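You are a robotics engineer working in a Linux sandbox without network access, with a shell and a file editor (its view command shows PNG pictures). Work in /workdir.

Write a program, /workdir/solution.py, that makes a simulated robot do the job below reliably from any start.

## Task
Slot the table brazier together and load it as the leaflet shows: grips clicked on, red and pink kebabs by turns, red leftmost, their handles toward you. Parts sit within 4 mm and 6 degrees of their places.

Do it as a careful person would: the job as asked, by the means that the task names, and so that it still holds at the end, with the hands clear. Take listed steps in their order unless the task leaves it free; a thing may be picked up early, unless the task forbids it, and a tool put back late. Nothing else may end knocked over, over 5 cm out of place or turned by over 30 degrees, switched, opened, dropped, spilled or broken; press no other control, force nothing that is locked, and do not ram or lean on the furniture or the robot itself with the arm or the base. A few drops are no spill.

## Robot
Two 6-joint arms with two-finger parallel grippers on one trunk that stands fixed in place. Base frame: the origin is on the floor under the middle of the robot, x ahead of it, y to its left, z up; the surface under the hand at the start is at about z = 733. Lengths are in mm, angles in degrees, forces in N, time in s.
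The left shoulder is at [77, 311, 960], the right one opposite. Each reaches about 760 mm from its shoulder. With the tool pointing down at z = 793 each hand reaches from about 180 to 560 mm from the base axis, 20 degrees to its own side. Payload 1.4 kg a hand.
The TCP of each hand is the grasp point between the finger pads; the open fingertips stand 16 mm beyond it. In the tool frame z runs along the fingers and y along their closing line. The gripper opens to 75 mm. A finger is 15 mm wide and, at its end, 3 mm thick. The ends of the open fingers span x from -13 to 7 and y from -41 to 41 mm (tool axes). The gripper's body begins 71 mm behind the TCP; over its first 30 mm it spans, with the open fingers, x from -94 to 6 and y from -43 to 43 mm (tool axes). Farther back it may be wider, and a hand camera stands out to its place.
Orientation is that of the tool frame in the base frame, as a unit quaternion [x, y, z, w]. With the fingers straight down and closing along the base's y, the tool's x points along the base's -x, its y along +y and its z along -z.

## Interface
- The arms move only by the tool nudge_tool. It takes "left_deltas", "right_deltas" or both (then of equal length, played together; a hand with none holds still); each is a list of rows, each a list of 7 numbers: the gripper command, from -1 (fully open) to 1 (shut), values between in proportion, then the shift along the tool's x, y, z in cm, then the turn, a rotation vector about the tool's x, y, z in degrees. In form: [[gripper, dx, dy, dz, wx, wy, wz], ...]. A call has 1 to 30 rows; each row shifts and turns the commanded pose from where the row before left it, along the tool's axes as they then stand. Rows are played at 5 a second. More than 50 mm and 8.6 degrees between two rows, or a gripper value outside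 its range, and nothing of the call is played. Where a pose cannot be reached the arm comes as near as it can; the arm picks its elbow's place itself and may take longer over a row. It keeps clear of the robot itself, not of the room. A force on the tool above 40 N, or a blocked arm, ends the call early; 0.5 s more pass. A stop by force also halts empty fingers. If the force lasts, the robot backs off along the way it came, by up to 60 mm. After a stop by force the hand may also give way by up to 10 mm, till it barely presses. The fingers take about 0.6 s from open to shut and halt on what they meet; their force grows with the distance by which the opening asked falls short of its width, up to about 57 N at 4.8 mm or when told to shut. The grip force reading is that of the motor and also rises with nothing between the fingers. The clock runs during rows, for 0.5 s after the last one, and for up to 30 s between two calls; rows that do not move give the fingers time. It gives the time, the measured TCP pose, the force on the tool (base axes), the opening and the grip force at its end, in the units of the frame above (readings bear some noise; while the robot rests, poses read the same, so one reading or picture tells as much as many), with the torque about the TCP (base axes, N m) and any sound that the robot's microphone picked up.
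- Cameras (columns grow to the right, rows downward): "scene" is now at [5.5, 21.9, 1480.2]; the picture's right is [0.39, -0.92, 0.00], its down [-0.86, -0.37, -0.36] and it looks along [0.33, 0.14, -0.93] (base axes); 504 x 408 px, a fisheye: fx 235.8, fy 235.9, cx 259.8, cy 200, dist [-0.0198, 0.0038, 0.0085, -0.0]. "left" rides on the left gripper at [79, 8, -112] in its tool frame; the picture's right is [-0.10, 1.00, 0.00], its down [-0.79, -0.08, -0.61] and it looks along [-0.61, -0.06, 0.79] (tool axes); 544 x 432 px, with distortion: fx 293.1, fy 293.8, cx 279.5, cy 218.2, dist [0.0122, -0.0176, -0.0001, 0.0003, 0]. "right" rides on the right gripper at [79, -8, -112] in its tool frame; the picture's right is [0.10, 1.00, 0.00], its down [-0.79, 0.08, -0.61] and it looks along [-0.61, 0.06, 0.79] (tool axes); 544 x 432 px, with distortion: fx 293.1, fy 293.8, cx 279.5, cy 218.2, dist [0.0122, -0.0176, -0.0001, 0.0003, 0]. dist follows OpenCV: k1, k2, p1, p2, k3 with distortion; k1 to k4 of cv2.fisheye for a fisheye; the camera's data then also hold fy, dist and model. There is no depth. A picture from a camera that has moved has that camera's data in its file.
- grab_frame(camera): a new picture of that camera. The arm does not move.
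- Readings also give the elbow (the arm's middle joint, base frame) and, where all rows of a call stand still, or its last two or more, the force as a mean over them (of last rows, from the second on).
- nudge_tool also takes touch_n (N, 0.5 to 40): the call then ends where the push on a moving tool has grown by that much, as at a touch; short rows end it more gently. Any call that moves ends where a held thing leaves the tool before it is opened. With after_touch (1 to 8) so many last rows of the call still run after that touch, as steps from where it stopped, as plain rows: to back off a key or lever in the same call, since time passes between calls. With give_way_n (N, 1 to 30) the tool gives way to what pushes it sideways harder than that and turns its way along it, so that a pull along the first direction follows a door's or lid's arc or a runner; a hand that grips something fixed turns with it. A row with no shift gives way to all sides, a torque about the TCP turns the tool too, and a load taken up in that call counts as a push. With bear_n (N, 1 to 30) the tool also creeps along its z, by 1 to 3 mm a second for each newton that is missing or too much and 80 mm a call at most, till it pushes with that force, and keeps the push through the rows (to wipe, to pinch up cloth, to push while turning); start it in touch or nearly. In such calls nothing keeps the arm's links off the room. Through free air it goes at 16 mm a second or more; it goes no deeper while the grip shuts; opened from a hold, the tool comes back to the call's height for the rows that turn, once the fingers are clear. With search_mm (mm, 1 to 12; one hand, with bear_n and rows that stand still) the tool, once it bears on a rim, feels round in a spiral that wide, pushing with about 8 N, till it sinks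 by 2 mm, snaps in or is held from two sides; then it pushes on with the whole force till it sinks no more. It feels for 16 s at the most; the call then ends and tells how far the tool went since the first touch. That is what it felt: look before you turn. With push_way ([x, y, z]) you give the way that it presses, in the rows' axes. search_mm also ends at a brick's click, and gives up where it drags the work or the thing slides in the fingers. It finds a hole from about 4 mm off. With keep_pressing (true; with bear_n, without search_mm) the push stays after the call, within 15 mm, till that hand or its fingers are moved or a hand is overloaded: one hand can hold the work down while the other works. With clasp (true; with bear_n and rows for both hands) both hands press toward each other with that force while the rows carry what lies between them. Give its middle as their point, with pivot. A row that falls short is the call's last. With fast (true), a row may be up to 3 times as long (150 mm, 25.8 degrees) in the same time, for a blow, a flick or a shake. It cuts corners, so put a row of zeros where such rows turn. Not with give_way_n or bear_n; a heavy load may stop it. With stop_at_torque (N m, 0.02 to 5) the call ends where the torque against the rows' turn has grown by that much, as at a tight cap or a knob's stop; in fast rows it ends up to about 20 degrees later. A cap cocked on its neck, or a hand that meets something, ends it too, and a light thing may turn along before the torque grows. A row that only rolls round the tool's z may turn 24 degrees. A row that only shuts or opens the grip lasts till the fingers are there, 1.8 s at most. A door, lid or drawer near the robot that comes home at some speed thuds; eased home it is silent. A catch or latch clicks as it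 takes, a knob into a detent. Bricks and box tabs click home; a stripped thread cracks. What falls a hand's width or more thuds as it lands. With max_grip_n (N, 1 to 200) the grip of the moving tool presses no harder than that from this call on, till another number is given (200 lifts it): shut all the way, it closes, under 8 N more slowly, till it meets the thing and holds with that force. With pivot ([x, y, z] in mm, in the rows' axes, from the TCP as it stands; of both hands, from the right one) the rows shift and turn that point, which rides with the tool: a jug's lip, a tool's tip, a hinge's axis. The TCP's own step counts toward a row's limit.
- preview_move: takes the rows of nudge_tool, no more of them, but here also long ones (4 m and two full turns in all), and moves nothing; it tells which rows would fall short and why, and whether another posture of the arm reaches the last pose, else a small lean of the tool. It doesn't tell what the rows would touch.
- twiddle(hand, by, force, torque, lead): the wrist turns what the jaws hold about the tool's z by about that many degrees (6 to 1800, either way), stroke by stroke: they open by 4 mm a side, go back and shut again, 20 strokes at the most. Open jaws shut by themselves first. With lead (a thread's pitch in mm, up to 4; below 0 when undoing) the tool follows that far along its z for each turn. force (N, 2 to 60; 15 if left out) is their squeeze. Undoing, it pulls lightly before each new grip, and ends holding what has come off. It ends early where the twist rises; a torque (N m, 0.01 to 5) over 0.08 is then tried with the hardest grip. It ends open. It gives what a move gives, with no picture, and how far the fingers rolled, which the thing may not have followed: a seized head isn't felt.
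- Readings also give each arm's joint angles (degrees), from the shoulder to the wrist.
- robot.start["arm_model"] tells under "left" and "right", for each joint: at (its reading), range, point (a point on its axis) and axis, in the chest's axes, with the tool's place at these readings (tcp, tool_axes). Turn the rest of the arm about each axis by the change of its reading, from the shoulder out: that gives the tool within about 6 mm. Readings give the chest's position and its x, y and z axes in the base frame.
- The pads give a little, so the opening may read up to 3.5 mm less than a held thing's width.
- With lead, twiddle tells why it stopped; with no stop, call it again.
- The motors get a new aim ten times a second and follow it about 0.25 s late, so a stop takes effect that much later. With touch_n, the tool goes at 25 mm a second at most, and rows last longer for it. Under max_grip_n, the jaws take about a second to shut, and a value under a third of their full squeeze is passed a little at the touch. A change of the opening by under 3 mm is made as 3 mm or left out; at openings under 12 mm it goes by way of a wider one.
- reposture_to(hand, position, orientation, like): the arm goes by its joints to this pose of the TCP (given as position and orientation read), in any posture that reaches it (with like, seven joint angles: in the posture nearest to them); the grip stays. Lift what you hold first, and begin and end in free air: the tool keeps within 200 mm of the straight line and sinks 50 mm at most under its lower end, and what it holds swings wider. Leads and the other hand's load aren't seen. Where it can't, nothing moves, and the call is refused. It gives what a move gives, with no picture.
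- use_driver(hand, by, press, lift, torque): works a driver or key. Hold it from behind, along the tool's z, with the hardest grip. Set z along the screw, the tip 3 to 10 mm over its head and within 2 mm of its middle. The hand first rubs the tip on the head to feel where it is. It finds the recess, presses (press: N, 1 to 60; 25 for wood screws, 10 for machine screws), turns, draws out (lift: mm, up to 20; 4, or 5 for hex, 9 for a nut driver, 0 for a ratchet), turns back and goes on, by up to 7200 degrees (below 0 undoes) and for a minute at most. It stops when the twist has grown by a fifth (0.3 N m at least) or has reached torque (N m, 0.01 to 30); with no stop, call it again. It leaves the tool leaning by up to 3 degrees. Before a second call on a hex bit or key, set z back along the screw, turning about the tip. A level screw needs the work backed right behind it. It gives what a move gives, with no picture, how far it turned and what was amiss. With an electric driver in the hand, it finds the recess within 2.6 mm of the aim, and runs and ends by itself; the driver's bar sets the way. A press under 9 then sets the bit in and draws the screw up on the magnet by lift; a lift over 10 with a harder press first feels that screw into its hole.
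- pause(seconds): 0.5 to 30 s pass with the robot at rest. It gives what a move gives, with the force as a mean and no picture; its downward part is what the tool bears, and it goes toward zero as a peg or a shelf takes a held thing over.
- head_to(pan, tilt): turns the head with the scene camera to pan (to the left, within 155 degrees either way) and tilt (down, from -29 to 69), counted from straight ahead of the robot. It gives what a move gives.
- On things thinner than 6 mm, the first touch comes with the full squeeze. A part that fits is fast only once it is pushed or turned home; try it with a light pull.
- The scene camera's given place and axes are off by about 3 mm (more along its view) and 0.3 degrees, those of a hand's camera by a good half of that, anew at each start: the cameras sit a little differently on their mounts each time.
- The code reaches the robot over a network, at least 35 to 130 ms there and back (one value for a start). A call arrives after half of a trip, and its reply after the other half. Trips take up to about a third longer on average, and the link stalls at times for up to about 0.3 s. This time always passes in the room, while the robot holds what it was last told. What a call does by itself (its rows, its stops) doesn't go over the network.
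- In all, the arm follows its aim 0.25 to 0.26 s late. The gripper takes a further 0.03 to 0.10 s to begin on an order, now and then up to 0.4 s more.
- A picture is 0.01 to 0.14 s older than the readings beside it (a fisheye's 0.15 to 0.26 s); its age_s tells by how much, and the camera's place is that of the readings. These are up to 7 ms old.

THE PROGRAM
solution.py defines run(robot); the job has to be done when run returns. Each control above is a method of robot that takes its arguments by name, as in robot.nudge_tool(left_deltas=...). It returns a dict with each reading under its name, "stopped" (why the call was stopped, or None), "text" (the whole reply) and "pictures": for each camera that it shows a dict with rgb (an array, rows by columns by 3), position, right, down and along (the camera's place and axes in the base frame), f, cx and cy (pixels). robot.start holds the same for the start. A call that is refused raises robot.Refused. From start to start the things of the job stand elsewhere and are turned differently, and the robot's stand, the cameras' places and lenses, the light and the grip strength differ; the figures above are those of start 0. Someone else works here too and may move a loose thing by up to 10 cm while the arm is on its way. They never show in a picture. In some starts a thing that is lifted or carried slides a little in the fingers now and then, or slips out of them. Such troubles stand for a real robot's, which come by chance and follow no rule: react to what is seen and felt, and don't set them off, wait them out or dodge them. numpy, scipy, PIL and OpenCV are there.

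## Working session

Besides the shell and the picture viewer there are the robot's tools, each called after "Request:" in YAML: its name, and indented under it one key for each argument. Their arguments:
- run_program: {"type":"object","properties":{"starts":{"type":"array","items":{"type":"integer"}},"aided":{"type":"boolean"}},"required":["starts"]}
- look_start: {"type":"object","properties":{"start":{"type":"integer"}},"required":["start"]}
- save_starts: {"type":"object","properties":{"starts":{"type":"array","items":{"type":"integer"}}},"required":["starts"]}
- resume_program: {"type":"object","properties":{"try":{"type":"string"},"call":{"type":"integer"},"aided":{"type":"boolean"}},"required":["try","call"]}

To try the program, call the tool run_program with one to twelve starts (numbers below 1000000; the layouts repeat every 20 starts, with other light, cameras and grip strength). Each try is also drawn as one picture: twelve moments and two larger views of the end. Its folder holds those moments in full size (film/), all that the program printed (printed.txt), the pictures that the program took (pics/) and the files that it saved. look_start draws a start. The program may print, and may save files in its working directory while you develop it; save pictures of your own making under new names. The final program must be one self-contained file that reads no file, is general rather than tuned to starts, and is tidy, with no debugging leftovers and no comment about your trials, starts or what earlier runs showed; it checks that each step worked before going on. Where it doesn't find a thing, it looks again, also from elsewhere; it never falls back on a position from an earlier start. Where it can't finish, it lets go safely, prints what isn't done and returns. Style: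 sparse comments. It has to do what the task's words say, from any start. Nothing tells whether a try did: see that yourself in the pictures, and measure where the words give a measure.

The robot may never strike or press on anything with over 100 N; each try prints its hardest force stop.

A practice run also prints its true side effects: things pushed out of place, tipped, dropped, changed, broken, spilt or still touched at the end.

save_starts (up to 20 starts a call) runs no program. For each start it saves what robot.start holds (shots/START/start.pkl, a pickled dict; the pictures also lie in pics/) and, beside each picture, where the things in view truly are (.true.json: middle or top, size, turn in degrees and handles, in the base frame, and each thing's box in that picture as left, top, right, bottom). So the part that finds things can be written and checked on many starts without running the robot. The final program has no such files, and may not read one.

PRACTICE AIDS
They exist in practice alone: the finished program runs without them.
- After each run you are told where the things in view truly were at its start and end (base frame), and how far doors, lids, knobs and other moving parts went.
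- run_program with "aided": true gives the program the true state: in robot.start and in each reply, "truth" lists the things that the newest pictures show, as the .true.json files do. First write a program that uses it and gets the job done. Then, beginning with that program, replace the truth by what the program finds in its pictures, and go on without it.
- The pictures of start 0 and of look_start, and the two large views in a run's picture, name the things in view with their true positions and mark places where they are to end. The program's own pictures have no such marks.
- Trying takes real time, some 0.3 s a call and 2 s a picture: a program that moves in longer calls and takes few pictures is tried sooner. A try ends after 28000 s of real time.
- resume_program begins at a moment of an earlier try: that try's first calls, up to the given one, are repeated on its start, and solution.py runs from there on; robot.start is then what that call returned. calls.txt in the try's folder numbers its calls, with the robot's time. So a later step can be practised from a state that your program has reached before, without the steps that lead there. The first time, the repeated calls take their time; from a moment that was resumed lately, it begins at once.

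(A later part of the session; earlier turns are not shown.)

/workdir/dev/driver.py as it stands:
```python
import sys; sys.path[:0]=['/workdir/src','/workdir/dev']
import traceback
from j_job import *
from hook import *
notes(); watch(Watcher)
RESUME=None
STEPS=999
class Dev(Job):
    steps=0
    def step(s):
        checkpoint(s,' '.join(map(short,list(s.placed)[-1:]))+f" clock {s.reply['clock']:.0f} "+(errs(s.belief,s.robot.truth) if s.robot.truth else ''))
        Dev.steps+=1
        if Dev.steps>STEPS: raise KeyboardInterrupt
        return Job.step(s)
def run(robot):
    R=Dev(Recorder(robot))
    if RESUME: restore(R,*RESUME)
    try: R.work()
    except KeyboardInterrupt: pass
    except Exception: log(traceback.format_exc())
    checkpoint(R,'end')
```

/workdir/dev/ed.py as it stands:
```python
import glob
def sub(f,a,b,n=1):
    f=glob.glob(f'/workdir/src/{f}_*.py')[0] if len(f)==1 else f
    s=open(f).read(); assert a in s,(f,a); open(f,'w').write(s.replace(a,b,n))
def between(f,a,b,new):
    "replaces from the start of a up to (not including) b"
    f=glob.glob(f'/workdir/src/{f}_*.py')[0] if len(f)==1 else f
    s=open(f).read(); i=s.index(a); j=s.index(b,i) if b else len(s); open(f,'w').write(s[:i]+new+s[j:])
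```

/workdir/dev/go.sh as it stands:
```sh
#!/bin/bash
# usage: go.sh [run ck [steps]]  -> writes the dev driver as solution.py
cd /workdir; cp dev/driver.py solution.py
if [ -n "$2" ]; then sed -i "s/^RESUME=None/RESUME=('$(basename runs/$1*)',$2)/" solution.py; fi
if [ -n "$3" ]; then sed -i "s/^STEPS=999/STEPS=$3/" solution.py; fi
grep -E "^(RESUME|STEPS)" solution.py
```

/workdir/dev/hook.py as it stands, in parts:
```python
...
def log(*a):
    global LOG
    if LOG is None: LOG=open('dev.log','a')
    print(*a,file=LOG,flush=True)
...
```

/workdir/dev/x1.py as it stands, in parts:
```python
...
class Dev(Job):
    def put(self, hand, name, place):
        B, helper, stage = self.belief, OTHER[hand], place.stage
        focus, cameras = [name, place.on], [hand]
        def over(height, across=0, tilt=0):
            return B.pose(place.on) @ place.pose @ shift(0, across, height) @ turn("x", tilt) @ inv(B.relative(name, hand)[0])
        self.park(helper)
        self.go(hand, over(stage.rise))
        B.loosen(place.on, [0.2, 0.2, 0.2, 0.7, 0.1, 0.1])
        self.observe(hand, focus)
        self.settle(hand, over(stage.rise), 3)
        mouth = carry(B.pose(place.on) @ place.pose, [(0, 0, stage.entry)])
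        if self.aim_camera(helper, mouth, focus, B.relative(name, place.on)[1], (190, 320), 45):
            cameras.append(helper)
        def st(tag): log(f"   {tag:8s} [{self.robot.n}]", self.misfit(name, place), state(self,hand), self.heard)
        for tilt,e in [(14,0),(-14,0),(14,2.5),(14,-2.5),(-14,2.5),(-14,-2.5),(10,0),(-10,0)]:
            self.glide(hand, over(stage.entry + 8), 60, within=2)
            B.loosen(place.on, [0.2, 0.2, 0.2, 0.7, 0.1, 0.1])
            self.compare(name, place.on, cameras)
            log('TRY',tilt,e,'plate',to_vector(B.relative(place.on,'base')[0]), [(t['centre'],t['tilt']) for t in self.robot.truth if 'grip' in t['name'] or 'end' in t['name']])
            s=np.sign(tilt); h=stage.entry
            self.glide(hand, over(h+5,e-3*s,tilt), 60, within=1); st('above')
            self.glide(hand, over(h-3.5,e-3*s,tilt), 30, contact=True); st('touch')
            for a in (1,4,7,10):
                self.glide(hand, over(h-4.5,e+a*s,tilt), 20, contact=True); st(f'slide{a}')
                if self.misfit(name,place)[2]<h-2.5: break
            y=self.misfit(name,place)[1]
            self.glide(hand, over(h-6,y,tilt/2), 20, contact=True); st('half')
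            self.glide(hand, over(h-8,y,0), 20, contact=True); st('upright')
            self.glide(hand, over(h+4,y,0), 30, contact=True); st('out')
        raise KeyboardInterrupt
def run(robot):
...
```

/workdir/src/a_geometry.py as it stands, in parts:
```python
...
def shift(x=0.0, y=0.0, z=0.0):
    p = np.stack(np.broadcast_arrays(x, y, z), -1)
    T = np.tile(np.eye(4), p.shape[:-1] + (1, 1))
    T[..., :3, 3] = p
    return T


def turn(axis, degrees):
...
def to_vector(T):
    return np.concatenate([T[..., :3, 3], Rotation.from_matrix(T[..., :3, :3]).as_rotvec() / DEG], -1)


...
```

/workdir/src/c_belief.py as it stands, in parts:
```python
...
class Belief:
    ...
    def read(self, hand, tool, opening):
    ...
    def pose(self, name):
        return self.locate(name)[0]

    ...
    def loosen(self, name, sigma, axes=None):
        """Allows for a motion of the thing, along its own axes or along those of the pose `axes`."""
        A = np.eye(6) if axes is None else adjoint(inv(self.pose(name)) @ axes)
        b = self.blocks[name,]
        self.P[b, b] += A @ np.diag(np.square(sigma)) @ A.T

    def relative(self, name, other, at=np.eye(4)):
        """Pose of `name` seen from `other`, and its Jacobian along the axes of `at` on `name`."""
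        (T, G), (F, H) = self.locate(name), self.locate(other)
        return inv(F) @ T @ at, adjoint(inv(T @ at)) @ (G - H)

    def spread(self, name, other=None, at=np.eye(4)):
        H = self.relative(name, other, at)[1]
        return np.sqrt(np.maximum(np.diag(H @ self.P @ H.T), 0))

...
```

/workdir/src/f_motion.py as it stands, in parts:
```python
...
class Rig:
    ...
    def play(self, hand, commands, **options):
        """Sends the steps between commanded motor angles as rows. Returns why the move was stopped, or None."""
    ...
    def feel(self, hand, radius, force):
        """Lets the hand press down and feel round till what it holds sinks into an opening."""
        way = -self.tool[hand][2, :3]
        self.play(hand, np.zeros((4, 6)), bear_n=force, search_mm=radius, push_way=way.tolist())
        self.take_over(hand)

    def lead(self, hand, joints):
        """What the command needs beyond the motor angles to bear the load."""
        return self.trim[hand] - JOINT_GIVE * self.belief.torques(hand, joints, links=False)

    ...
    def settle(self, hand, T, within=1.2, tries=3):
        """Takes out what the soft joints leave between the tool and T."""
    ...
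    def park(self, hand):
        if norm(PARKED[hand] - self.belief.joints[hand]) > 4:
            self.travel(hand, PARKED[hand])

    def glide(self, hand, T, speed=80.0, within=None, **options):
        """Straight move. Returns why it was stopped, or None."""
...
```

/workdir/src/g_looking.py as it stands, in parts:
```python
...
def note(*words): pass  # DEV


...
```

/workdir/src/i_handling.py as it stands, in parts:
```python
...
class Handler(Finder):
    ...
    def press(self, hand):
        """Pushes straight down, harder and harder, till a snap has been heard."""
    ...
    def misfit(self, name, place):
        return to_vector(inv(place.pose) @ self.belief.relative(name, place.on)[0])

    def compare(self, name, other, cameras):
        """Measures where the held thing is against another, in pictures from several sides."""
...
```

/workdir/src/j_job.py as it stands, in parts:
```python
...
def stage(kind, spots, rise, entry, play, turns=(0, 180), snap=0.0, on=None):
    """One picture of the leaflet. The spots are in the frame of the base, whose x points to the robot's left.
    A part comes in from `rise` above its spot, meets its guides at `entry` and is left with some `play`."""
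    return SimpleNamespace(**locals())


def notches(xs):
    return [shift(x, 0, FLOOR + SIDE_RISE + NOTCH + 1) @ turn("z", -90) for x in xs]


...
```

```bash
cd /workdir; grep -E "TRY|above|touch|slide|half|upright|out " runs/037_start22/dev.log | sed -E 's/ w[0-9.]+ gf[0-9.]+//; s/ +/ /g; s/\[\(\[454[^)]*\), //' | cut -c1-200
```

```text
TRY 14 0 plate [122. -0.7 8. -0.3 -0.2 90. ] ([452.0, -100.0, 804.0], 1), ([454.0, 144.0, 863.0], 0), ([452.0, -100.0, 886.0], 0)]
 above [292] [-0.2 -2.7 21.4 14.1 -0.3 -0. ] lag[ 0.1 -0.1 0.1] F[-5.5 -3.6 -0.8] snap
 touch [293] [-0.8 -2.3 15.6 14.1 0.2 -0.2] lag[ 0.7 -0.7 3. ] F[6.7 4.6 4.8] snap
 slide1 [294] [-1.1 0. 15.7 13.9 0.8 0.1] lag[0.9 0.9 4.2] F[6.8 4.6 5.1] snap
 slide4 [295] [-1.2 1.3 15.3 13.6 0.9 -0. ] lag[0.9 2.5 3.8] F[5.8 5.2 6.2] snap
 slide7 [296] [-1.3 1.9 15.6 13.1 0.9 -0.2] lag[1.1 4.7 4.1] F[5.2 6.1 4.4] snap
 slide10 [297] [-1.2 3.3 15.6 12.8 0.9 -0.3] lag[0.9 6.2 4.1] F[5. 7.8 8. ] snap
 half [298] [-1.2 2.1 15.5 6.7 0.5 0.1] lag[1.1 1.1 5.5] F[4.8 3.2 6.8] snap
 upright [299] [-1.3 0.1 15.3 -1. 0.7 0.2] lag[1.2 2.8 7.2] F[3.4 3.2 8.5] snap
 out [300] [ 0.6 1.8 21.4 -0.4 0.1 0.1] lag[-0.6 1.4 1.4] F[-2.4 -1.8 -2.1] snap
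TRY -14 0 plate [122.1 -0.8 7.9 -0.2 -0.1 90.1] ([452.0, -100.0, 803.0], 0), ([454.0, 144.0, 863.0], 0), ([451.0, -99.0, 887.0], 0)]
 above [306] [ 0.1 3.4 19.8 -13.8 -0.2 0.1] lag[-0. -0.1 -0.3] F[-0.1 0. 1.1] snap
 touch [307] [ 1.3 1.4 14.9 -14.8 -0.3 -0.2] lag[-1.1 1.3 2.3] F[2.6 0.3 8.2] snap
 slide1 [308] [ 1.6 -1.2 15.1 -14.5 -0.3 -0.2] lag[-1.4 0. 3.5] F[ 4. -0.5 7.9] snap
 slide4 [309] [ 1.8 -1.7 14.8 -14. -0.6 -0.2] lag[-1.6 -2.3 3.3] F[-4.5 -4.6 6.4] snap
 slide7 [310] [ 1.9 -2.1 14.8 -13.7 -0.6 -0.1] lag[-1.7 -4.8 3.3] F[-5.1 -5.3 6.3] snap
 slide10 [311] [ 2.1 -2.6 14.7 -13. -0.6 -0.1] lag[-1.9 -6.9 3.3] F[-5.1 -7.2 8.3] snap
 half [312] [ 1.8 -1.6 14.4 -7. -0. -0.1] lag[-1.8 -1.1 4.4] F[-4.2 -4.3 9. ] snap
 upright [313] [ 1.7 -1.2 14.1 -0.2 -0.3 0. ] lag[-1.6 -1.5 6.1] F[-4.8 -3.1 11.4] snap
 out [314] [-0.7 -2.8 21.9 -0.4 0.1 -0.2] lag[0.7 0. 1.9] F[-3. -1.9 -2.7] snap
TRY 14 2.5 plate [122.2 -0.8 7.9 -1.1 -1. 90. ] ([452.0, -99.0, 804.0], 1), ([454.0, 144.0, 863.0], 0), ([452.0, -99.0, 887.0], 0)]
 above [320] [-0.2 -1. 21.4 13.8 0.1 -0.1] lag[0.1 0.1 0.1] F[-6.2 -3.6 -2.1] snap
 touch [321] [-0.9 1.8 15.1 14.6 -0.1 -0.1] lag[ 1. -2. 2.6] F[3.1 2.2 6.2] snap
 slide1 [322] [-1.2 3.1 15.5 14. 0.6 0.2] lag[1. 0.4 3.9] F[5.3 5.7 5.4] snap
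 slide4 [323] [-1.2 4.5 15.4 13.6 0.4 0.1] lag[1.1 1.9 3.9] F[5.7 5.4 6.7] snap
 slide7 [324] [-1.2 6.9 15.2 13.4 0.4 -0. ] lag[1.1 2.4 3.6] F[5. 5.8 5.7] snap
 slide10 [325] [-1.2 7.1 15.3 12.8 0.4 -0.2] lag[1.2 5. 3.8] F[4.6 7.1 6.4] snap
 half [326] [-0.9 5.7 15.4 6.7 0.4 0.3] lag[0.8 1.3 5.3] F[5.7 5. 7. ] snap
 upright [327] [-0.7 5.8 15. -0.3 0.7 0.3] lag[0.5 1.4 6.9] F[ 3.6 2.8 11.3] snap
 out [328] [ 1. 6.9 21.9 -0.3 0.1 0.2] lag[-1. 0.1 1.9] F[-4.1 -2.4 -1.2] snap
TRY 14 -2.5 plate [122.3 -0.8 7.9 -0.2 -0.1 90.1] ([452.0, -100.0, 803.0], 0), ([454.0, 144.0, 863.0], 0), ([451.0, -98.0, 887.0], 1)]
 above [332] [ 0.1 -4.8 19.7 14.2 -0.2 -0.2] lag[ 0. -0.2 -0.3] F[2. 2. 1.3] snap
 touch [333] [-1. -5.1 15.4 13.9 0.4 0.3] lag[ 0.8 -0.5 2.8] F[7.3 5.3 5. ] snap
 slide1 [334] [-1.5 -2.6 15.2 13.8 0.6 0.3] lag[1.3 1. 3.6] F[5.2 5.1 3.9] snap
 slide4 [335] [-1.5 -0.5 15.2 13.7 0.6 0.2] lag[1.3 1.8 3.7] F[5.4 6. 4.8] snap
 slide7 [336] [-1.6 0.4 15.1 13.1 0.7 0.1] lag[1.4 3.7 3.6] F[5.2 5.4 6.4] snap
 slide10 [337] [-1.7 1.3 15.4 12.6 0.7 -0.1] lag[1.5 5.7 3.9] F[-4.4 -0.4 2. ] snap
 half [338] [-1.6 -0.4 15.5 7. 0.6 0.1] lag[1.5 1.6 5.5] F[-0.9 0.2 4.2] snap
 upright [339] [-1.2 -1. 15.5 -0.7 0.6 0.2] lag[1. 1.9 7.4] F[0.9 1.5 8.6] snap
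 out [340] [-0.4 -0.8 23.1 -0.6 0.4 0.1] lag[0.3 1.8 3. ] F[-3.1 -0.9 -1. ] snap
TRY -14 2.5 plate [122.4 -0.8 7.8 -0.2 -0.1 90.1] ([452.0, -100.0, 803.0], 0), ([454.0, 144.0, 863.0], 0), ([451.0, -98.0, 889.0], 0)]
 above [345] [ -0.6 5.1 20.6 -14. 0.1 -0.3] lag[ 0.1 0.1 -0.1] F[4.1 1. 1. ] snap
 touch [346] [ 0.8 4. 14.4 -14.6 0. 0.3] lag[-0.8 1.3 1.9] F[4.5 0.1 8.9] snap
 slide1 [347] [ 0.5 1.5 14.2 -14.5 -0.1 -0.1] lag[-0.5 -0.2 2.7] F[-6.2 -2.9 6.4] snap
 slide4 [348] [ 1. 1.1 14.1 -13.9 -0.2 -0. ] lag[-0.9 -2.6 2.6] F[-4.3 -5.1 6.9] snap
 slide7 [349] [ 1. 0.8 14. -13.3 -0.1 0.1] lag[-1.1 -5. 2.6] F[ 0. -2.5 9.1] snap
 slide10 [350] [ 1.5 0.1 14.1 -12.7 -0.4 -0.1] lag[-1.4 -7.1 2.8] F[-5. -6.1 7.9] snap
 half [351] [ 1.2 1.1 14.2 -6.9 -0. -0.1] lag[-1.2 -1. 4.2] F[ 1.5 -2.7 11.4] snap
 upright [352] [ 0.6 1.9 14.3 0.2 0.1 0.2] lag[-0.6 -1.7 6.3] F[-4.3 -4.4 11.8] snap
 out [353] [-0. 0.8 20.6 0.1 0.2 -0.1] lag[-0. -0.7 0.6] F[-1.8 -1.3 -1.4] snap
TRY -14 -2.5 plate [122.4 -0.9 7.9 -0.2 -0.2 90.1] ([452.0, -100.0, 803.0], 0), ([454.0, 141.0, 863.0], 1), ([452.0, -101.0, 888.0], 0)]
 above [360] [ -0.4 -0.1 20.9 -14.1 0. -0.1] lag[ 0.1 0.1 -0. ] F[3.8 1.3 0.4] snap
 touch [361] [ 0.3 -0. 11.8 -13.9 -0.1 0.2] lag[-0.3 0.6 -0.7] F[0.4 0.1 2.7] snap
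 slide1 [362] [ 0.6 -2.9 11.8 -13.9 -0.4 0.2] lag[-0.4 -0.5 0.3] F[-1.5 -1.3 2.6] snap
 half [363] [ 0.5 -3.4 9.2 -7.2 0.2 0.2] lag[-0.5 0.4 -0.9] F[-4.1 -3. -0.7] snap
 upright [364] [-0. -3.3 6. -0. 0.1 -0.3] lag[-0. 0.3 -2. ] F[-4.8 -2.8 0.7] snap
 out [365] [ 0.2 -2.9 19.4 0.1 -0.2 -0.2] lag[-0.2 0. -0.6] F[-0.2 -0.5 -2.6] snap
TRY 10 0 plate [122.5 0.7 6.9 -0.3 -1.6 90.6] ([452.0, -99.0, 804.0], 1), ([454.0, 144.0, 863.0], 0), ([450.0, -99.0, 886.0], 1)]
 above [370] [-0.6 -2.9 22.3 9.9 -0. -0.2] lag[ 0.2 -0. 0.3] F[-4.1 -1.9 -2.1] snap
 touch [371] [-0.4 -0.9 16.1 10.3 0.3 0.5] lag[ 0.2 -1.9 3.6] F[6.1 4.1 5.4] snap
 slide1 [372] [-1.2 1. 16.1 10. 0.7 0.4] lag[0.8 0.1 4.5] F[5.3 5.1 6. ] snap
 slide4 [373] [-1.2 1.5 16.1 9.5 0.9 0.3] lag[0.8 2.4 4.5] F[5.2 5.7 6.9] snap
 slide7 [374] [-1.3 2.1 16.1 9. 0.9 0.2] lag[1. 4.5 4.5] F[4.4 6. 6.9] snap
 slide10 [375] [-1.3 4.8 15.8 8.7 0.8 0.2] lag[1. 4.8 4.2] F[3.3 5.7 7.1] snap
 half [376] [-1.1 4. 15.7 4.6 0.8 0.4] lag[0.7 0.7 5.6] F[ 4.1 3.2 10.4] snap
 upright [377] [-1.1 2.4 15.8 -0.9 1. 0.3] lag[0.6 2.2 7.6] F[ 2.8 2.6 10.8] snap
 out [378] [ 0.3 2.8 23.2 -0.5 0.2 0.3] lag[-0.4 1.8 3.1] F[-5.3 -1.6 -0.6] snap
TRY -10 0 plate [122.2 0.7 7.1 0.3 -0.9 90.4] ([452.0, -100.0, 803.0], 0), ([454.0, 144.0, 863.0], 0), ([451.0, -98.0, 886.0], 1)]
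 above [383] [ -0.6 3.1 20.7 -10.1 0. 0.1] lag[ 0.2 -0. -0.1] F[-1.6 0.6 0.6] snap
 touch [384] [ 1.2 2.4 15.7 -10.2 -0.2 -0.1] lag[-1.2 0.6 3.2] F[2.2 0.4 8.4] snap
 slide1 [385] [ 1.5 0.6 15.6 -10.1 -0.3 0. ] lag[-1.4 -1.6 4.1] F[-4.7 -3.7 6.1] snap
 slide4 [386] [ 1.6 -1.3 15.7 -9.4 -0.3 -0.1] lag[-1.5 -2.4 4.2] F[-0.9 -3.3 9.2] snap
 slide7 [387] [ 1.8 -1.8 15.7 -9. -0.2 -0.2] lag[-1.8 -4.8 4.2] F[-5.1 -6.2 8.8] snap
 slide10 [388] [ 2.1 -2.4 15.4 -8.1 -0.2 0.1] lag[-2.1 -6.9 4. ] F[-4.2 -6.1 9.2] snap
 half [389] [ 1.5 -1. 15.3 -4.9 0. 0.2] lag[-1.6 -1.4 5.3] F[-4.2 -2.6 9.5] snap
 upright [390] [ 1.6 -0.7 14.9 0. -0.3 0.1] lag[-1.5 -1.7 6.9] F[-4.3 -2.6 12.1] snap
 out [391] [ 0.8 -1.6 20.7 -0. 0.1 -0. ] lag[-0.8 -0.8 0.6] F[-0.4 -0.4 -1.9] snap
```

```bash
cd /workdir; python3 - <<'E'
s=open('dev/x1.py').read()
a=s.index("        for tilt,e in"); b=s.index("        raise KeyboardInterrupt")
s=s[:a]+'''        for tilt,e,pre in [(15,0,1),(-15,0,1),(15,2,1),(15,-2,1),(-15,2,1),(-15,-2,1),(15,0,.4),(-15,0,.4),(15,0,1.8),(-15,0,1.8)]:
            self.glide(hand, over(stage.entry + 8), 60, within=2)
            B.loosen(place.on, [0.2, 0.2, 0.2, 0.7, 0.1, 0.1])
            self.compare(name, place.on, cameras)
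            log('TRY',tilt,e,pre,self.misfit(name,place),'plate',to_vector(B.relative(place.on,'base')[0]), [(t['centre'],t['tilt']) for t in self.robot.truth if 'grip' in t['name'] or 'end' in t['name']])
            s=np.sign(tilt); h=stage.entry
            self.glide(hand, over(h+4,e-3*s,tilt), 60, within=1); st('above')
            self.glide(hand, over(h-3,e-3*s,tilt), 30, contact=True); st('touch')
            z=self.misfit(name,place)[2]
            for a in (4,8,12):
                self.glide(hand, over(z-pre,e+a*s,tilt), 20, contact=True); st(f'slide{a}')
            self.glide(hand, over(h-8,e+9*s,tilt), 20, contact=True); st('press')
            y=self.misfit(name,place)[1]
            self.glide(hand, over(h-8,y,0), 20, contact=True); st('upright')
            self.glide(hand, over(h-8,0,0), 20, contact=True); st('centre')
            self.glide(hand, over(h+4,0,0), 30, contact=True)
'''+s[b:]
open('dev/x1.py','w').write(s)
E
cp dev/x1.py solution.py
```

```text
(no output)
```

Request:
resume_program:
  try: "035_start22"
  call: 283
  aided: true

```text
start 22: the program ran to its end; ended at 673 s after 137 calls; force stops 0; side effects: mangal grip is still touched; picture: runs/038_start22/film.png
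truly, at the start (base frame, mm): brazier base middle [454.0, 22.0, 747.0], turned -91.0 degrees; brazier end plate middle [500.0, 330.0, 801.0], turned -90.0 degrees; notched side plate middle [390.0, 330.0, 776.0], turned -90.0 degrees; brazier end plate middle [630.0, 291.0, 750.0], turned 16.0 degrees; notched side plate middle [445.0, 330.0, 776.0], turned -90.0 degrees; coal grate middle [290.0, 341.0, 749.0], turned 95.0 degrees; charcoal briquette middle [255.0, -1.0, 749.0], turned -130.0 degrees; charcoal briquette middle [251.0, -118.0, 749.0], turned 87.0 degrees; lamb cube kebab middle [434.0, -199.0, 751.0], turned -84.0 degrees; minced kebab middle [444.0, -293.0, 751.0], turned -84.0 degrees; lamb cube kebab middle [439.0, -246.0, 751.0], turned -84.0 degrees; minced kebab middle [458.0, -433.0, 751.0], turned -84.0 degrees; lamb cube kebab middle [453.0, -386.0, 751.0], turned -84.0 degrees; minced kebab middle [449.0, -340.0, 751.0], turned -84.0 degrees; wooden carrying grip middle [236.0, -213.0, 739.0], turned -39.0 degrees; wooden carrying grip middle [243.0, -406.0, 746.0], turned -109.0 degrees
truly, at the end (base frame, mm): brazier base middle [454.0, 22.0, 747.0], turned -91.0 degrees; brazier end plate middle [454.0, 144.0, 803.0], turned 179.0 degrees; notched side plate middle [388.0, 23.0, 809.0], turned 89.0 degrees; brazier end plate middle [452.0, -99.0, 804.0], turned -1.0 degrees; notched side plate middle [518.0, 22.0, 809.0], turned 89.0 degrees; coal grate middle [453.0, 22.0, 791.0], turned 89.0 degrees; charcoal briquette middle [453.0, -46.0, 794.0], turned -91.0 degrees; charcoal briquette middle [457.0, 88.0, 795.0], turned 90.0 degrees; lamb cube kebab middle [434.0, -199.0, 751.0], turned -84.0 degrees; minced kebab middle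 [444.0, -293.0, 751.0], turned -84.0 degrees; lamb cube kebab middle [439.0, -246.0, 751.0], turned -84.0 degrees; minced kebab middle [458.0, -433.0, 751.0], turned -84.0 degrees; lamb cube kebab middle [453.0, -386.0, 751.0], turned -84.0 degrees; minced kebab middle [449.0, -340.0, 751.0], turned -84.0 degrees; wooden carrying grip middle [454.0, 144.0, 863.0], turned 179.0 degrees; wooden carrying grip middle [452.0, -99.0, 883.0], turned -1.0 degrees
```

```bash
cd /workdir; grep -E "TRY|touch|slide|press|half|upright|centre |Error" runs/038_start22/dev.log | sed -E 's/ F\[.*//; s/ +/ /g; s/\[\(\[454[^)]*\), //' | cut -c1-200
```

```text
TRY 15 0 1 [-0.6 0.9 26.7 -0.3 0.3 -0.1] plate [122. -0.6 8. -0.2 -0.1 90. ] ([452.0, -100.0, 804.0], 1), ([454.0, 144.0, 863.0], 0), ([452.0, -100.0, 890.0], 0)]
 touch [292] [-1. -2.6 15.4 15. 0.3 -0.1] lag[ 0.9 -0.4 2.4]
 slide4 [293] [-2. 1.9 15.7 14.4 0.5 -0.2] lag[1.9 1.8 1.3]
 slide8 [294] [-2. 3.2 15.6 14. 0.8 -0.1] lag[1.7 4.4 1.2]
 slide12 [295] [-1.8 7. 15.3 13.8 0.7 -0.1] lag[1.6 4.5 0.9]
 press [296] [-0.7 5.5 11.2 13.9 0.6 -0. ] lag[0.6 3.1 3.2]
 upright [297] [-0.5 3. 7.5 -0.6 0.4 0. ] lag[ 0.4 2.2 -0.6]
 centre [298] [ 0.8 -0.5 6.5 -0.5 0.2 0.1] lag[-0.8 0.3 -1.5]
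TRY -15 0 1 [-0.4 -0.7 23.4 -0. 0.2 -0.1] plate [122.1 -0.6 8. -0. -0. 90. ] ([452.0, -100.0, 803.0], 0), ([454.0, 144.0, 863.0], 0), ([452.0, -99.0, 887.0], 0)]
 touch [307] [ 0. 2.9 14.6 -15.2 -0.1 -0.2] lag[0. 0. 1.6]
 slide4 [308] [ 1. -0.8 14.9 -14.7 -0.3 -0.3] lag[-1. -3. 1.3]
 slide8 [309] [ 1.1 -2.1 15.1 -14.1 -0.3 -0.4] lag[-1.1 -5.5 1.6]
 slide12 [310] [ 1.3 -3.2 14.9 -13.5 -0.4 -0.4] lag[-1.3 -8.2 1.4]
 press [311] [ 1.4 -3.1 13.9 -14.1 -0.5 -0.3] lag[-1.3 -5.5 6. ]
 upright [312] [ 0.9 -1.2 14. -0.2 -0.3 -0.3] lag[-0.8 -2.1 6. ]
 centre [313] [-0.4 0.5 14.8 -0.3 -0. -0. ] lag[ 0.5 -0.6 6.8]
TRY 15 2 1 [-0.6 2.4 23.3 -1.5 0.1 0.1] plate [122.2 -0.8 7.9 -0.9 -0.8 90.1] ([452.0, -99.0, 804.0], 1), ([454.0, 144.0, 863.0], 0), ([452.0, -100.0, 887.0], 0)]
 touch [321] [ 0.2 0.1 12. 15.1 -0.2 0.3] lag[-0.1 -1. -1. ]
 slide4 [322] [-0.4 4.3 11.8 14.3 -0. 0. ] lag[0.4 1.5 0.9]
 slide8 [323] [-0.3 5.6 11.8 13.9 0.2 0.1] lag[0.2 4. 0.9]
 slide12 [324] [-0.1 7.2 11.6 13.2 0.2 0. ] lag[0.1 6.1 0.7]
 press [325] [ 0.1 6.5 10.5 13.5 0.1 -0.1] lag[-0. 3.9 2.6]
 upright [326] [-0.4 5.2 6.9 -0.3 0.3 0.1] lag[ 0.2 1.3 -1.2]
 centre [327] [ 0.8 1.1 7. -0.3 -0. 0.2] lag[-0.8 -1.2 -1. ]
TRY 15 -2 1 [-0.8 -0. 23.5 0.5 0.1 0. ] plate [122.4 -0.9 7.9 -0.6 -0.5 90.1] ([452.0, -100.0, 804.0], 1), ([454.0, 144.0, 863.0], 0), ([452.0, -98.0, 887.0], 1)]
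 touch [334] [-0.4 -3.7 14.9 15.2 0.2 -0.2] lag[ 0.4 -1.3 1.8]
 slide4 [335] [-1.1 1. 15.8 14.8 0.4 -0.2] lag[1. 0.9 1.9]
 slide8 [336] [-0.9 2.1 15.5 14.1 0.4 -0.4] lag[0.9 3.6 1.7]
 slide12 [337] [-1.1 4.3 15.6 13.5 0.4 -0.5] lag[1.1 5.2 1.8]
 press [338] [-1.1 3.7 13.6 14. 0.6 -0.4] lag[1. 3. 5.6]
 upright [339] [-0.9 -0.1 15. -1.1 0.6 -0.1] lag[0.8 3.4 6.9]
 centre [340] [-0.2 -2.2 14.6 -0.9 0.3 -0.3] lag[0.1 1.9 6.5]
TRY -15 2 1 [ 0.8 -2.1 24.2 -0.2 -0.2 -0.3] plate [122.5 -1. 7.9 -0.3 -0.3 90.1] ([452.0, -100.0, 803.0], 0), ([454.0, 144.0, 863.0], 0), ([450.0, -97.0, 887.0], 1)]
 touch [347] [ 1.5 3.8 14.4 -15.5 -0.4 0.1] lag[-1.3 1. 1.3]
 slide4 [348] [ 1.6 0.7 14.9 -14.4 -0.3 -0.4] lag[-1.6 -2.4 1.6]
 slide8 [349] [ 1.6 -0.2 14.4 -13.9 -0.5 -0.4] lag[-1.5 -5.4 1.2]
 slide12 [350] [ 1.9 -0.8 14.7 -13. -0.4 -0.4] lag[-1.9 -8.4 1.6]
 press [351] [ 1.9 -0.5 13.5 -14. -0.5 -0.2] lag[-1.8 -6. 5.7]
 upright [352] [ 1.4 1.1 13.8 -0.1 -0.2 -0.1] lag[-1.3 -1.7 5.8]
 centre [353] [ 1.3 1.1 14. -0. -0.3 -0.1] lag[-1.2 -1.1 6. ]
TRY -15 -2 1 [ 0.4 3.9 23. -1. -0.1 -0.1] plate [122.5 -1. 7.9 -1.2 -1.1 90.1] ([452.0, -99.0, 804.0], 1), ([454.0, 144.0, 863.0], 0), ([451.0, -101.0, 886.0], 1)]
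 touch [361] [ -0.3 1.5 12.9 -15.1 0.3 0.2] lag[ 0.3 -0.5 -0.1]
 slide4 [362] [ -0.3 -2.3 12.1 -14.3 -0.1 0.3] lag[ 0.3 -3.5 0.3]
 slide8 [363] [ 0.1 -2.9 11.7 -13.4 0.2 0.3] lag[-0.3 -6.5 0.1]
 slide12 [364] [ 0.2 -3.3 11.2 -12.7 0.4 0.3] lag[-0.5 -9.8 -0.3]
 press [365] [ 0.1 -2.5 11. -13.1 0.3 0.5] lag[-0.3 -7.7 3.3]
 upright [366] [-0.2 -1. 6.9 0.1 -0.2 -0.1] lag[ 0.3 -1.5 -1.1]
 centre [367] [-1.1 1.1 8.5 0. 0.1 0.4] lag[ 1.1 -1.1 0.5]
TRY 15 0 0.4 [-1. 0.4 23.8 -0.2 0.4 0.4] plate [122.6 -1. 7.8 -1.3 -1.2 90.1] ([452.0, -99.0, 804.0], 1), ([454.0, 144.0, 863.0], 0), ([452.0, -97.0, 887.0], 2)]
 touch [373] [-0.1 -1.5 15.3 15.5 0.2 -0. ] lag[-0. -1.3 2.2]
 slide4 [374] [-1.2 3.6 15.5 15.3 0.3 -0.2] lag[1.1 0.6 0.6]
 slide8 [375] [-1. 6.1 15.1 15. 0.4 -0.2] lag[0.9 1.8 0.1]
 slide12 [376] [-1.4 7.3 15. 14.2 0.2 -0.2] lag[1.4 4.4 0.1]
 press [377] [-1. 6.9 11.1 14.4 0.4 0.2] lag[0.8 2. 3.1]
 upright [378] [-0.8 4.9 7.8 -0.2 0.1 -0. ] lag[ 0.8 1.9 -0.3]
 centre [379] [ 0.4 0.3 7.4 0.1 -0.1 0.2] lag[-0.3 -0.3 -0.5]
TRY -15 0 0.4 [ 0.2 -0. 23.7 0.4 -0.1 -0.2] plate [122.5 -1. 7.7 -0.9 -0.8 90.1] ([452.0, -99.0, 804.0], 1), ([454.0, 144.0, 863.0], 0), ([451.0, -98.0, 886.0], 2)]
 touch [386] [ 0.2 1.1 14.5 -15.7 -0.2 0.1] lag[-0.1 1.7 1.4]
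 slide4 [387] [ 1. -1.1 14.8 -14.6 -0.2 -0.1] lag[-0.9 -2.7 0.8]
 slide8 [388] [ 1.1 -1.7 14.5 -13.6 -0.1 -0.1] lag[-1.2 -5.7 0.6]
 slide12 [389] [ 1.6 -2.5 14.4 -12.9 -0.1 -0.1] lag[-1.7 -8.7 0.6]
 press [390] [ 1.5 -2.3 13.5 -13.8 -0.2 0.1] lag[-1.5 -6.2 5.7]
 upright [391] [ 0.8 -1.1 13.9 0. -0.1 0.1] lag[-0.8 -1.2 5.8]
 centre [392] [-0. 0.5 14.6 -0.2 0.5 -0. ] lag[-0.2 -0.5 6.5]
TRY 15 0 1.8 [-0.2 -2.1 24.3 0.6 0.3 0.2] plate [122.4 -1. 7.8 -0.4 -0.2 90.1] ([452.0, -100.0, 803.0], 0), ([454.0, 142.0, 863.0], 1), ([451.0, -98.0, 887.0], 1)]
 touch [400] [ 0.2 -3. 15. 14.8 0.1 0.4] lag[-0.2 -0.1 2. ]
 slide4 [401] [-0.3 -0.3 15.1 13.9 0.3 0.1] lag[0.2 3.9 1.9]
 slide8 [402] [-0.5 1.6 15.1 13.6 0.3 0. ] lag[0.5 5.8 2. ]
 slide12 [403] [-0.1 3.2 15. 12.9 0.3 -0. ] lag[0.1 8. 1.9]
 press [404] [ 0.2 2.7 13.3 13.5 0.4 0. ] lag[-0.3 5.7 5.4]
 upright [405] [-0.1 1.3 15. -1. 0.5 0.1] lag[-0.1 1.1 6.9]
 centre [406] [ 0.7 -2.6 14.1 -1.1 0.2 0.3] lag[-0.7 2.2 6.1]
TRY -15 0 1.8 [ 1.8 -0.5 23.8 -0.5 0. -0.1] plate [122.4 -0.7 7.8 -0.5 -0.3 90.1] ([452.0, -100.0, 803.0], 0), ([454.0, 144.0, 863.0], 0), ([450.0, -99.0, 887.0], 0)]
 touch [413] [ 0.6 2.1 14.4 -15.1 -0.3 0.2] lag[-0.5 0.8 1.4]
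 slide4 [414] [ 1.1 -1.4 14.4 -14.5 -0.4 -0.1] lag[-0.9 -2.5 1.8]
 slide8 [415] [ 1.4 -2. 14.2 -13.8 -0.3 -0. ] lag[-1.4 -5.5 1.7]
 slide12 [416] [ 1.6 -2.9 14.2 -13.3 -0.2 0. ] lag[-1.6 -8.4 1.8]
 press [417] [ 1.4 -2.1 13.5 -13.4 -0.3 0.3] lag[-1.4 -6.2 5.7]
 upright [418] [ 1. -1.1 13.8 0.2 -0. 0.3] lag[-1. -1. 5.7]
 centre [419] [ 0.3 0.1 14.5 0.3 -0. 0.3] lag[-0.2 0.1 6.5]
```

```bash
cd /workdir; python3 - <<'E'
s=open('dev/x1.py').read()
a=s.index("        for tilt,e"); b=s.index("        raise KeyboardInterrupt")
s=s[:a]+'''        h=stage.entry
        def at(x,y,z): return B.pose(place.on) @ place.pose @ shift(x,y,z) @ inv(B.relative(name, hand)[0])
        probes=2
        for trial in range(9):
            self.glide(hand, over(h + 8), 60, within=2)
            B.loosen(place.on, [0.2, 0.2, 0.2, 0.7, 0.1, 0.1])
            self.compare(name, place.on, cameras)
            log('TRY',self.misfit(name,place), B.spread(name,place.on), [(t['centre'],t['tilt']) for t in self.robot.truth if 'grip' in t['name'] or 'end' in t['name']])
            for y in (0,.7,-.7,1.4,-1.4,0,2,-2):
                self.glide(hand, at(0,y,h+3), 40, within=0.5); m=self.misfit(name,place)
                self.glide(hand, at(0,y,h-4), 20, contact=True); log('  hop',y,m[:2],self.misfit(name,place)[[0,1,2,5]])
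                if self.misfit(name,place)[2]<h-2.7: break
            else: continue
            y=self.misfit(name,place)[1]
            if probes:
                probes-=1
                for d in (7,3.5,2,1):
                    self.glide(hand, at(0,y,h-d), 20, within=0.6); out=[]
                    for x in (7,-7):
                        self.glide(hand, at(x,y,h-d), 20, contact=True); out.append(self.misfit(name,place)[[0,2]])
                    log('  range',d,*out)
            self.glide(hand, at(0,(3,-3,0)[trial%3],h-5), 20, contact=True)
            self.glide(hand, at(0,self.misfit(name,place)[1],h+4), 30, contact=True)
'''+s[b:]
open('dev/x1.py','w').write(s)
E
cp dev/x1.py solution.py
```

```text
(no output)
```

Request:
resume_program:
  try: "035_start22"
  call: 283
  aided: true

```text
start 22: the program ran to its end; ended at 687 s after 177 calls; force stops 0; side effects: mangal grip is still touched; picture: runs/039_start22/film.png
truly, at the start (base frame, mm): brazier base middle [454.0, 22.0, 747.0], turned -91.0 degrees; brazier end plate middle [500.0, 330.0, 801.0], turned -90.0 degrees; notched side plate middle [390.0, 330.0, 776.0], turned -90.0 degrees; brazier end plate middle [630.0, 291.0, 750.0], turned 16.0 degrees; notched side plate middle [445.0, 330.0, 776.0], turned -90.0 degrees; coal grate middle [290.0, 341.0, 749.0], turned 95.0 degrees; charcoal briquette middle [255.0, -1.0, 749.0], turned -130.0 degrees; charcoal briquette middle [251.0, -118.0, 749.0], turned 87.0 degrees; lamb cube kebab middle [434.0, -199.0, 751.0], turned -84.0 degrees; minced kebab middle [444.0, -293.0, 751.0], turned -84.0 degrees; lamb cube kebab middle [439.0, -246.0, 751.0], turned -84.0 degrees; minced kebab middle [458.0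, -433.0, 751.0], turned -84.0 degrees; lamb cube kebab middle [453.0, -386.0, 751.0], turned -84.0 degrees; minced kebab middle [449.0, -340.0, 751.0], turned -84.0 degrees; wooden carrying grip middle [236.0, -213.0, 739.0], turned -39.0 degrees; wooden carrying grip middle [243.0, -406.0, 746.0], turned -109.0 degrees
truly, at the end (base frame, mm): brazier base middle [454.0, 22.0, 747.0], turned -91.0 degrees; brazier end plate middle [454.0, 144.0, 803.0], turned 179.0 degrees; notched side plate middle [388.0, 23.0, 809.0], turned 89.0 degrees; brazier end plate middle [452.0, -99.0, 804.0], turned -1.0 degrees; notched side plate middle [518.0, 22.0, 809.0], turned 89.0 degrees; coal grate middle [453.0, 23.0, 791.0], turned 89.0 degrees; charcoal briquette middle [453.0, -46.0, 794.0], turned -91.0 degrees; charcoal briquette middle [457.0, 88.0, 795.0], turned 89.0 degrees; lamb cube kebab middle [434.0, -199.0, 751.0], turned -84.0 degrees; minced kebab middle [444.0, -293.0, 751.0], turned -84.0 degrees; lamb cube kebab middle [439.0, -246.0, 751.0], turned -84.0 degrees; minced kebab middle [458.0, -433.0, 751.0], turned -84.0 degrees; lamb cube kebab middle [453.0, -386.0, 751.0], turned -84.0 degrees; minced kebab middle [449.0, -340.0, 751.0], turned -84.0 degrees; wooden carrying grip middle [454.0, 144.0, 863.0], turned 179.0 degrees; wooden carrying grip middle [452.0, -98.0, 881.0], turned -1.0 degrees
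```

```bash
cd /workdir; grep -E "TRY|hop|range|Error" runs/039_start22/dev.log | sed -E 's/ F\[.*//; s/ +/ /g; s/\(\[454[^)]*\), //g' | cut -c1-200
```

```text
TRY [-0.3 1.4 22.6 -0.5 -0.5 -0.1] [0.3 0.3 0.3 0.4 0.5 0.4] [([452.0, -100.0, 804.0], 1), ([452.0, -100.0, 886.0], 0)]
 hop 0 [0.2 0.1] [-1.3 -0.2 15.6 -0.1]
 hop 0.7 [0.5 1. ] [-0.3 1.1 13.7 0.3]
 hop -0.7 [-0.2 -0.4] [ 0.4 -0.9 15.1 0.1]
 hop 1.4 [0.3 1.3] [-0.2 1.8 10.6 -0.2]
 range 7 [ 1.3 10.2] [-1.6 8.7]
 range 3.5 [ 2.2 14.1] [-2.4 12.9]
 range 2 [ 2.9 14.7] [-3.2 13.9]
 range 1 [ 3.5 15.6] [-3.3 14.6]
TRY [ 1.1 0.9 22.5 0.1 -0. -0. ] [0.3 0.3 0.3 0.4 0.4 0.4] [([452.0, -100.0, 804.0], 0), ([450.0, -100.0, 886.0], 1)]
 hop 0 [2.1 0.2] [-1.3 1.1 10.1 -0.4]
 range 7 [1.1 9.5] [-1.9 8.3]
 range 3.5 [ 1. 12.3] [-1.9 11.1]
 range 2 [ 3. 14.9] [-3.5 14.3]
 range 1 [ 3.1 15.6] [-2.2 13.1]
TRY [-0.3 0. 23.1 0.3 0.4 0.1] [0.3 0.3 0.3 0.4 0.4 0.4] [([452.0, -100.0, 804.0], 1), ([452.0, -98.0, 886.0], 1)]
 hop 0 [-0.3 -0.1] [ 0.3 0.2 10.6 0.1]
TRY [-0.3 -0.4 24.2 -0.3 0.1 0.2] [0.3 0.3 0.3 0.3 0.3 0.4] [([452.0, -100.0, 804.0], 1), ([452.0, -98.0, 887.0], 1)]
 hop 0 [0.3 0.3] [ 0.5 -0. 11.9 -0.2]
TRY [-0.8 1.6 23.3 -0.2 0.4 -0.3] [0.3 0.3 0.3 0.3 0.3 0.4] [([452.0, -100.0, 804.0], 1), ([452.0, -100.0, 887.0], 1)]
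 hop 0 [-1.1 -1.1] [-0.6 0.7 15.9 -0.3]
 hop 0.7 [-0.1 1.3] [-0.2 0.8 15.3 -0.1]
 hop -0.7 [0.2 0.1] [ 1.1 -0.4 15.4 0.3]
 hop 1.4 [0.4 2. ] [-1.2 1.8 10.8 0. ]
TRY [-0. 0.2 23.4 0.4 0.3 0.2] [0.3 0.3 0.3 0.3 0.3 0.3] [([452.0, -100.0, 804.0], 1), ([451.0, -99.0, 886.0], 1)]
 hop 0 [0.2 0.7] [-0.5 -0.3 12.2 -0. ]
TRY [-1.2 -0.1 24.1 0.4 -0.5 0.1] [0.5 1.2 0.6 1.1 0.4 0.6] [([452.0, -99.0, 804.0], 1), ([452.0, -99.0, 887.0], 1)]
 hop 0 [-0.1 0.3] [-0.1 -1. 15.3 0.4]
 hop 0.7 [0.6 1.6] [ 1.5 0.8 15.2 -0. ]
 hop -0.7 [-0.9 -0.8] [ 0.1 -0.9 11.2 0.1]
TRY [ 0.4 0.9 22.5 -0.5 -0.1 -0.1] [0.3 0.6 0.3 0.5 0.3 0.4] [([452.0, -99.0, 804.0], 1), ([450.0, -99.0, 885.0], 1)]
 hop 0 [-0.3 0.3] [-0.3 0.3 15.5 0.1]
 hop 0.7 [-0.1 0.8] [-0.7 0. 10.7 0. ]
TRY [-0. -0.2 22.1 0. 0. -0.1] [0.3 0.3 0.3 0.3 0.3 0.3] [([452.0, -99.0, 804.0], 1), ([451.0, -97.0, 885.0], 2)]
 hop 0 [-1. -0.9] [-0.9 -0.2 15.3 0. ]
 hop 0.7 [0.7 1.3] [-1.2 0.1 9.7 0.2]
```

```bash
cd /workdir/dev; python3 - <<'E'
from ed import *
between('f','    def feel(self','    def lead(self','')
between('i','        def over(height):\n            return shift(z=height) @ B.pose(place.on)','        self.park(helper)','''        def over(height, aside=(0, 0)):
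            return shift(z=height) @ B.pose(place.on) @ place.pose @ shift(*aside) @ inv(B.relative(name, hand)[0])

        def dips(aside):
            self.glide(hand, over(stage.entry + 4, aside), 40, within=0.6)
            self.glide(hand, over(stage.entry - stage.dip, aside), 25, contact=True)
            note("dip", aside, self.misfit(name, place), self.lag(hand))  # DEV
            return self.misfit(name, place)[2] < stage.entry - 0.6 * stage.dip

''')
between('i','            self.settle(hand, over(stage.entry + 8))\n','        else:\n            self.glide(hand, over(stage.rise))','''            self.heard = ""
            if not stage.dip:
                self.settle(hand, over(stage.entry + 8))
            elif not any(map(dips, stage.hops)):
                continue
            if stage.play[1] > 2:
                self.glide(hand, over(8), 50, within=1)
            self.glide(hand, over(-3), 40, contact=True)
            note("down", self.misfit(name, place), self.lag(hand))  # DEV
            if "snap" in self.heard or self.misfit(name, place)[2] < stage.snap + 4.5 and (not stage.snap or self.press(hand)):
                break
''')
between('j','def stage(kind','def notches','''def stage(kind, spots, rise, entry, play, dip=0, hops=((0, 0),), turns=(0, 180), snap=0, on=None):
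    """One picture of the leaflet. The spots are in the frame of the base, whose x points to the robot's left.
    A part comes in from `rise` above its spot, meets its guides at `entry`, is within them `dip` lower and is left
    with some `play`. If it catches, it is lifted and tried a little aside, by each of the `hops`."""
    return SimpleNamespace(**locals())


''')
between('j','STAGES = [','PASSING,','''AROUND = ((0, 0), (0, 1.5), (0, -1.5), (2, 0), (-2, 0))
ACROSS = [(0, y) for y in (0, 0.7, -0.7, 1.4, -1.4, 0, 2.1, -2.1)]
STAGES = [
    stage("end_plate", [shift(x, 0, FLOOR) @ turn("z", 90) for x in (END_X, -END_X)], 55, 20,
          (0.6, 0.5, 0.6, 1, 0.2, 0.3), 10, AROUND),
    stage("side_plate", [shift(0, y, FLOOR + SIDE_RISE) for y in (SIDE_Y, -SIDE_Y)], 88, 65,
          (0.7, 0.7, 0.6, 1, 0.2, 0.3), 10, AROUND),
    stage("grate", [shift(0, 0, FLOOR + LEDGE)], 100, 70, (9, 9, 0.6, 0.2, 0.2, 9), 10),
    stage("briquette", [shift(x, 0, FLOOR + LEDGE + 19.6) for x in (68, -68)], 90, 8, (9, 9, 0.7, 2, 0.5, 9)),
    stage("grip", [shift(x, 0, FLOOR + TAB_TOP - 16) @ turn("z", 90) for x in (END_X, -END_X)], 50, 16,
          (1, 0.5, 1, 1, 1, 1), 5, ACROSS, snap=5, on="end_plate"),
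    stage("red_kebab", notches(NOTCHES[::-2]), 45, 8, (9, 1, 0.7, 3, 0.5, 0.7), turns=(0,)),
    stage("pink_kebab", notches(NOTCHES[-2::-2]), 45, 8, (9, 1, 0.7, 3, 0.5, 0.7), turns=(0,))]
''')
E
sed -n '/def put/,$p' ../src/i_handling.py; cat m20.sh; grep -n "search_mm\|bear_n" mock.py | head
```

```text
    def put(self, hand, name, place):
        """Lowers the held thing into its place and lets go."""
        B, helper, stage = self.belief, OTHER[hand], place.stage
        focus, cameras = [name, place.on], [hand]

        def over(height, aside=(0, 0)):
            return shift(z=height) @ B.pose(place.on) @ place.pose @ shift(*aside) @ inv(B.relative(name, hand)[0])

        def dips(aside):
            self.glide(hand, over(stage.entry + 4, aside), 40, within=0.6)
            self.glide(hand, over(stage.entry - stage.dip, aside), 25, contact=True)
            note("dip", aside, self.misfit(name, place), self.lag(hand))  # DEV
            return self.misfit(name, place)[2] < stage.entry - 0.6 * stage.dip

        self.park(helper)
        self.go(hand, over(stage.rise))
        if place.on != "base":
            B.loosen(place.on, [0.2, 0.2, 0.2, 0.7, 0.1, 0.1])
        support = self.observe(hand, focus)[place.on]
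        if support.seen > 8 and not support.ok:
            self.confirm("base", "scene")
        self.settle(hand, over(stage.rise), 3)
        B.loosen(name, [1, 0.2, 1, 0.2, 1, 0.2], B.pose(hand))
        mouth = carry(B.pose(place.on) @ place.pose, [(0, 0, stage.entry)])
        if self.aim_camera(helper, mouth, focus, B.relative(name, place.on)[1], (190, 320), 45):
            cameras.append(helper)
        for _ in range(3):
            self.glide(hand, over(stage.entry + 8), 60, within=2)
            note("blind", self.misfit(name, place))  # DEV
            self.compare(name, place.on, cameras)
            note("mouth", self.misfit(name, place), B.spread(name, place.on))  # DEV
            self.heard = ""
            if not stage.dip:
                self.settle(hand, over(stage.entry + 8))
            elif not any(map(dips, stage.hops)):
                continue
            if stage.play[1] > 2:
                self.glide(hand, over(8), 50, within=1)
            self.glide(hand, over(-3), 40, contact=True)
            note("down", self.misfit(name, place), self.lag(hand))  # DEV
            if "snap" in self.heard or self.misfit(name, place)[2] < stage.snap + 4.5 and (not stage.snap or self.press(hand)):
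                break
        else:
            self.glide(hand, over(stage.rise))
            raise Setback(f"{name} does not go in")
        self.let_go(hand, name, "base")
        self.placed[name] = place
        B.loosen(name, [1, 1, 2, 2, 2, 1])
        B.constrain(name, place.on, place.pose, stage.play)
        rise = max(headroom(B, name, B.pose(name), B.pose(hand)) + 10, stage.rise / 2)
        self.glide(hand, shift(z=rise) @ B.pose(hand), 70)
        self.confirm(name, *cameras[::-1], "scene")
        note("placed", self.misfit(name, place))  # DEV
(OMP_NUM_THREADS=1 timeout 550 python3 t9.py 0 1 2 3 4 5 6 7 8 9 > /tmp/a.txt 2>&1 &  OMP_NUM_THREADS=1 timeout 550 python3 t9.py 10 11 12 13 14 15 16 17 18 19 > /tmp/b.txt 2>&1; wait); cat /tmp/a.txt /tmp/b.txt | cut -c1-200
```

```bash
cd /workdir/dev; python3 - <<'E'
from ed import *
sub('i','''            if stage.play[1] > 2:
''','''            if place.on != "base":
                # The support rocks in its sockets; the part takes it along to where it stands upright.
                B.put(place.on, KINDS[place.on], self.placed[place.on].pose, [0.5] * 6, "base")
            if stage.play[1] > 2:
''')
sub('i','''            if "snap" in self.heard or self.misfit(name, place)[2] < stage.snap + 4.5 and (not stage.snap or self.press(hand)):
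''','''            down = self.misfit(name, place)[2] < stage.snap + 4.5
            if "snap" in self.heard or down and (not stage.snap or self.press(hand)):
''')
E
bash m20.sh; cd ..; bash dev/go.sh
```

```text
0 [484.1  69.8] 2 L_L0 LR1 L0 L1 L0 L0 L1 RL0 RL1 R0 R1 R2 R0 R1 R2  calls 303 pics 89 11s
1 [466.6 -73.5] 0 R_R_R_R_L0 LR1 L0 R1 L0 L0 R1 R0 LR1 R0 R1 R2 R0 R1 R2  calls 346 pics 95 19s
2 [454.  22.] -1 L0 LR1 L0 L1 L0 L0 R1 RL0 R1 R0 R1 R2 R0 R1 R2  calls 283 pics 83 10s
3 [513.  92.] 5 L0 LR1 L0 L1 L0 L0 L1 RL0 RL_R1 R0 R1 R2 R0 R1 R2  calls 307 pics 91 12s
4 [482.6  91.1] 4 R_L0 LR1 L0 L1 L0 L0 L1 R_RL0 R_LR1 L0 R1 R2 R0 R1 R2  calls 344 pics 97 17s
5 [483.  -2.] -1 L0 LR1 L0 L1 L0 L0 R1 RL0 RL_R1 R0 R1 R2 R0 R1 R2  calls 321 pics 91 12s
6 [488.  82.] -1 L0 LR1 L0 L1 L0 L0 L1 RL0 RL1 L0 R1 R2 R0 R1 R2  calls 297 pics 87 11s
7 [469.2 121.4] 12 L_L_L0 L1 L0 L1 L0 L0 L_L1 L_RL0 R_LR1 L0 R1 R2 R0 R1 R2  calls 359 pics 99 22s
8 [519.  -0.] 12 L0 LR1 L0 L1 L0 L0 L1 RL0 LR1 R0 R1 R2 R0 R1 R2  calls 302 pics 87 10s
9 [483.6  47.4] 2 R_L_R_L0 LR1 L0 L1 L0 L0 R1 RL0 RL1 R0 R1 R2 R0 R1 R2  calls 343 pics 95 17s
10 [463.5  87.9] 2 L_L0 L1 L0 L1 L0 L0 L1 RL0 LR1 L0 R1 R2 R0 R1 R2  calls 283 pics 85 11s
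11 [496.9  77.4] 5 L_L_L0 LR1 L0 L1 L0 L0 L1 L0 RL1 R0 R1 R2 R0 R1 R2  calls 305 pics 89 14s
12 [466.3   7.8] 11 L_L0 LR1 L0 L1 L_L0 L0 R1 R_RL0 R_LR1 R0 R1 R2 R0 R1 R2  calls 358 pics 101 17s
13 [493.  84.] -1 L0 LR1 L0 L1 L0 L0 L1 L0 R_LR1 L0 R1 R2 R0 R1 R2  calls 294 pics 87 13s
14 [500.3  85.8] 7 L_L0 LR1 L0 L1 L0 L0 L1 L0 RL1 L0 R1 R2 R0 R1 R2  calls 317 pics 85 11s
15 [492.4  59.9] 13 L_L_L_L0 LR1 L0 L1 L0 L0 L1 RL0 R1 R0 R1 R2 R0 R1 R2  calls 350 pics 89 13s
16 [507.7  57.6] 11 L_LR0 LR1 L0 L1 L0 L0 L1 L0 R1 R0 R1 R2 R0 R1 R2  calls 305 pics 85 10s
17 [491.  90.] 4 LRL0 LR1 L0 L1 L0 L0 R_L1 RL0 R_LR1 L0 R1 R2 R0 R1 R2  calls 346 pics 103 17s
18 [506.7 -12.3] -11 L_R_R_L0 LR1 L0 LR1 L0 R0 R1 RL0 R1 R0 R1 R2 R0 R1 R2  calls 336 pics 97 20s
19 [511.8  57.9] 12 L_L0 LR1 L0 L1 L0 L0 L1 RL0 R1 R0 R1 R2 R0 R1 R2  calls 295 pics 85 10s
RESUME=None
STEPS=999
```

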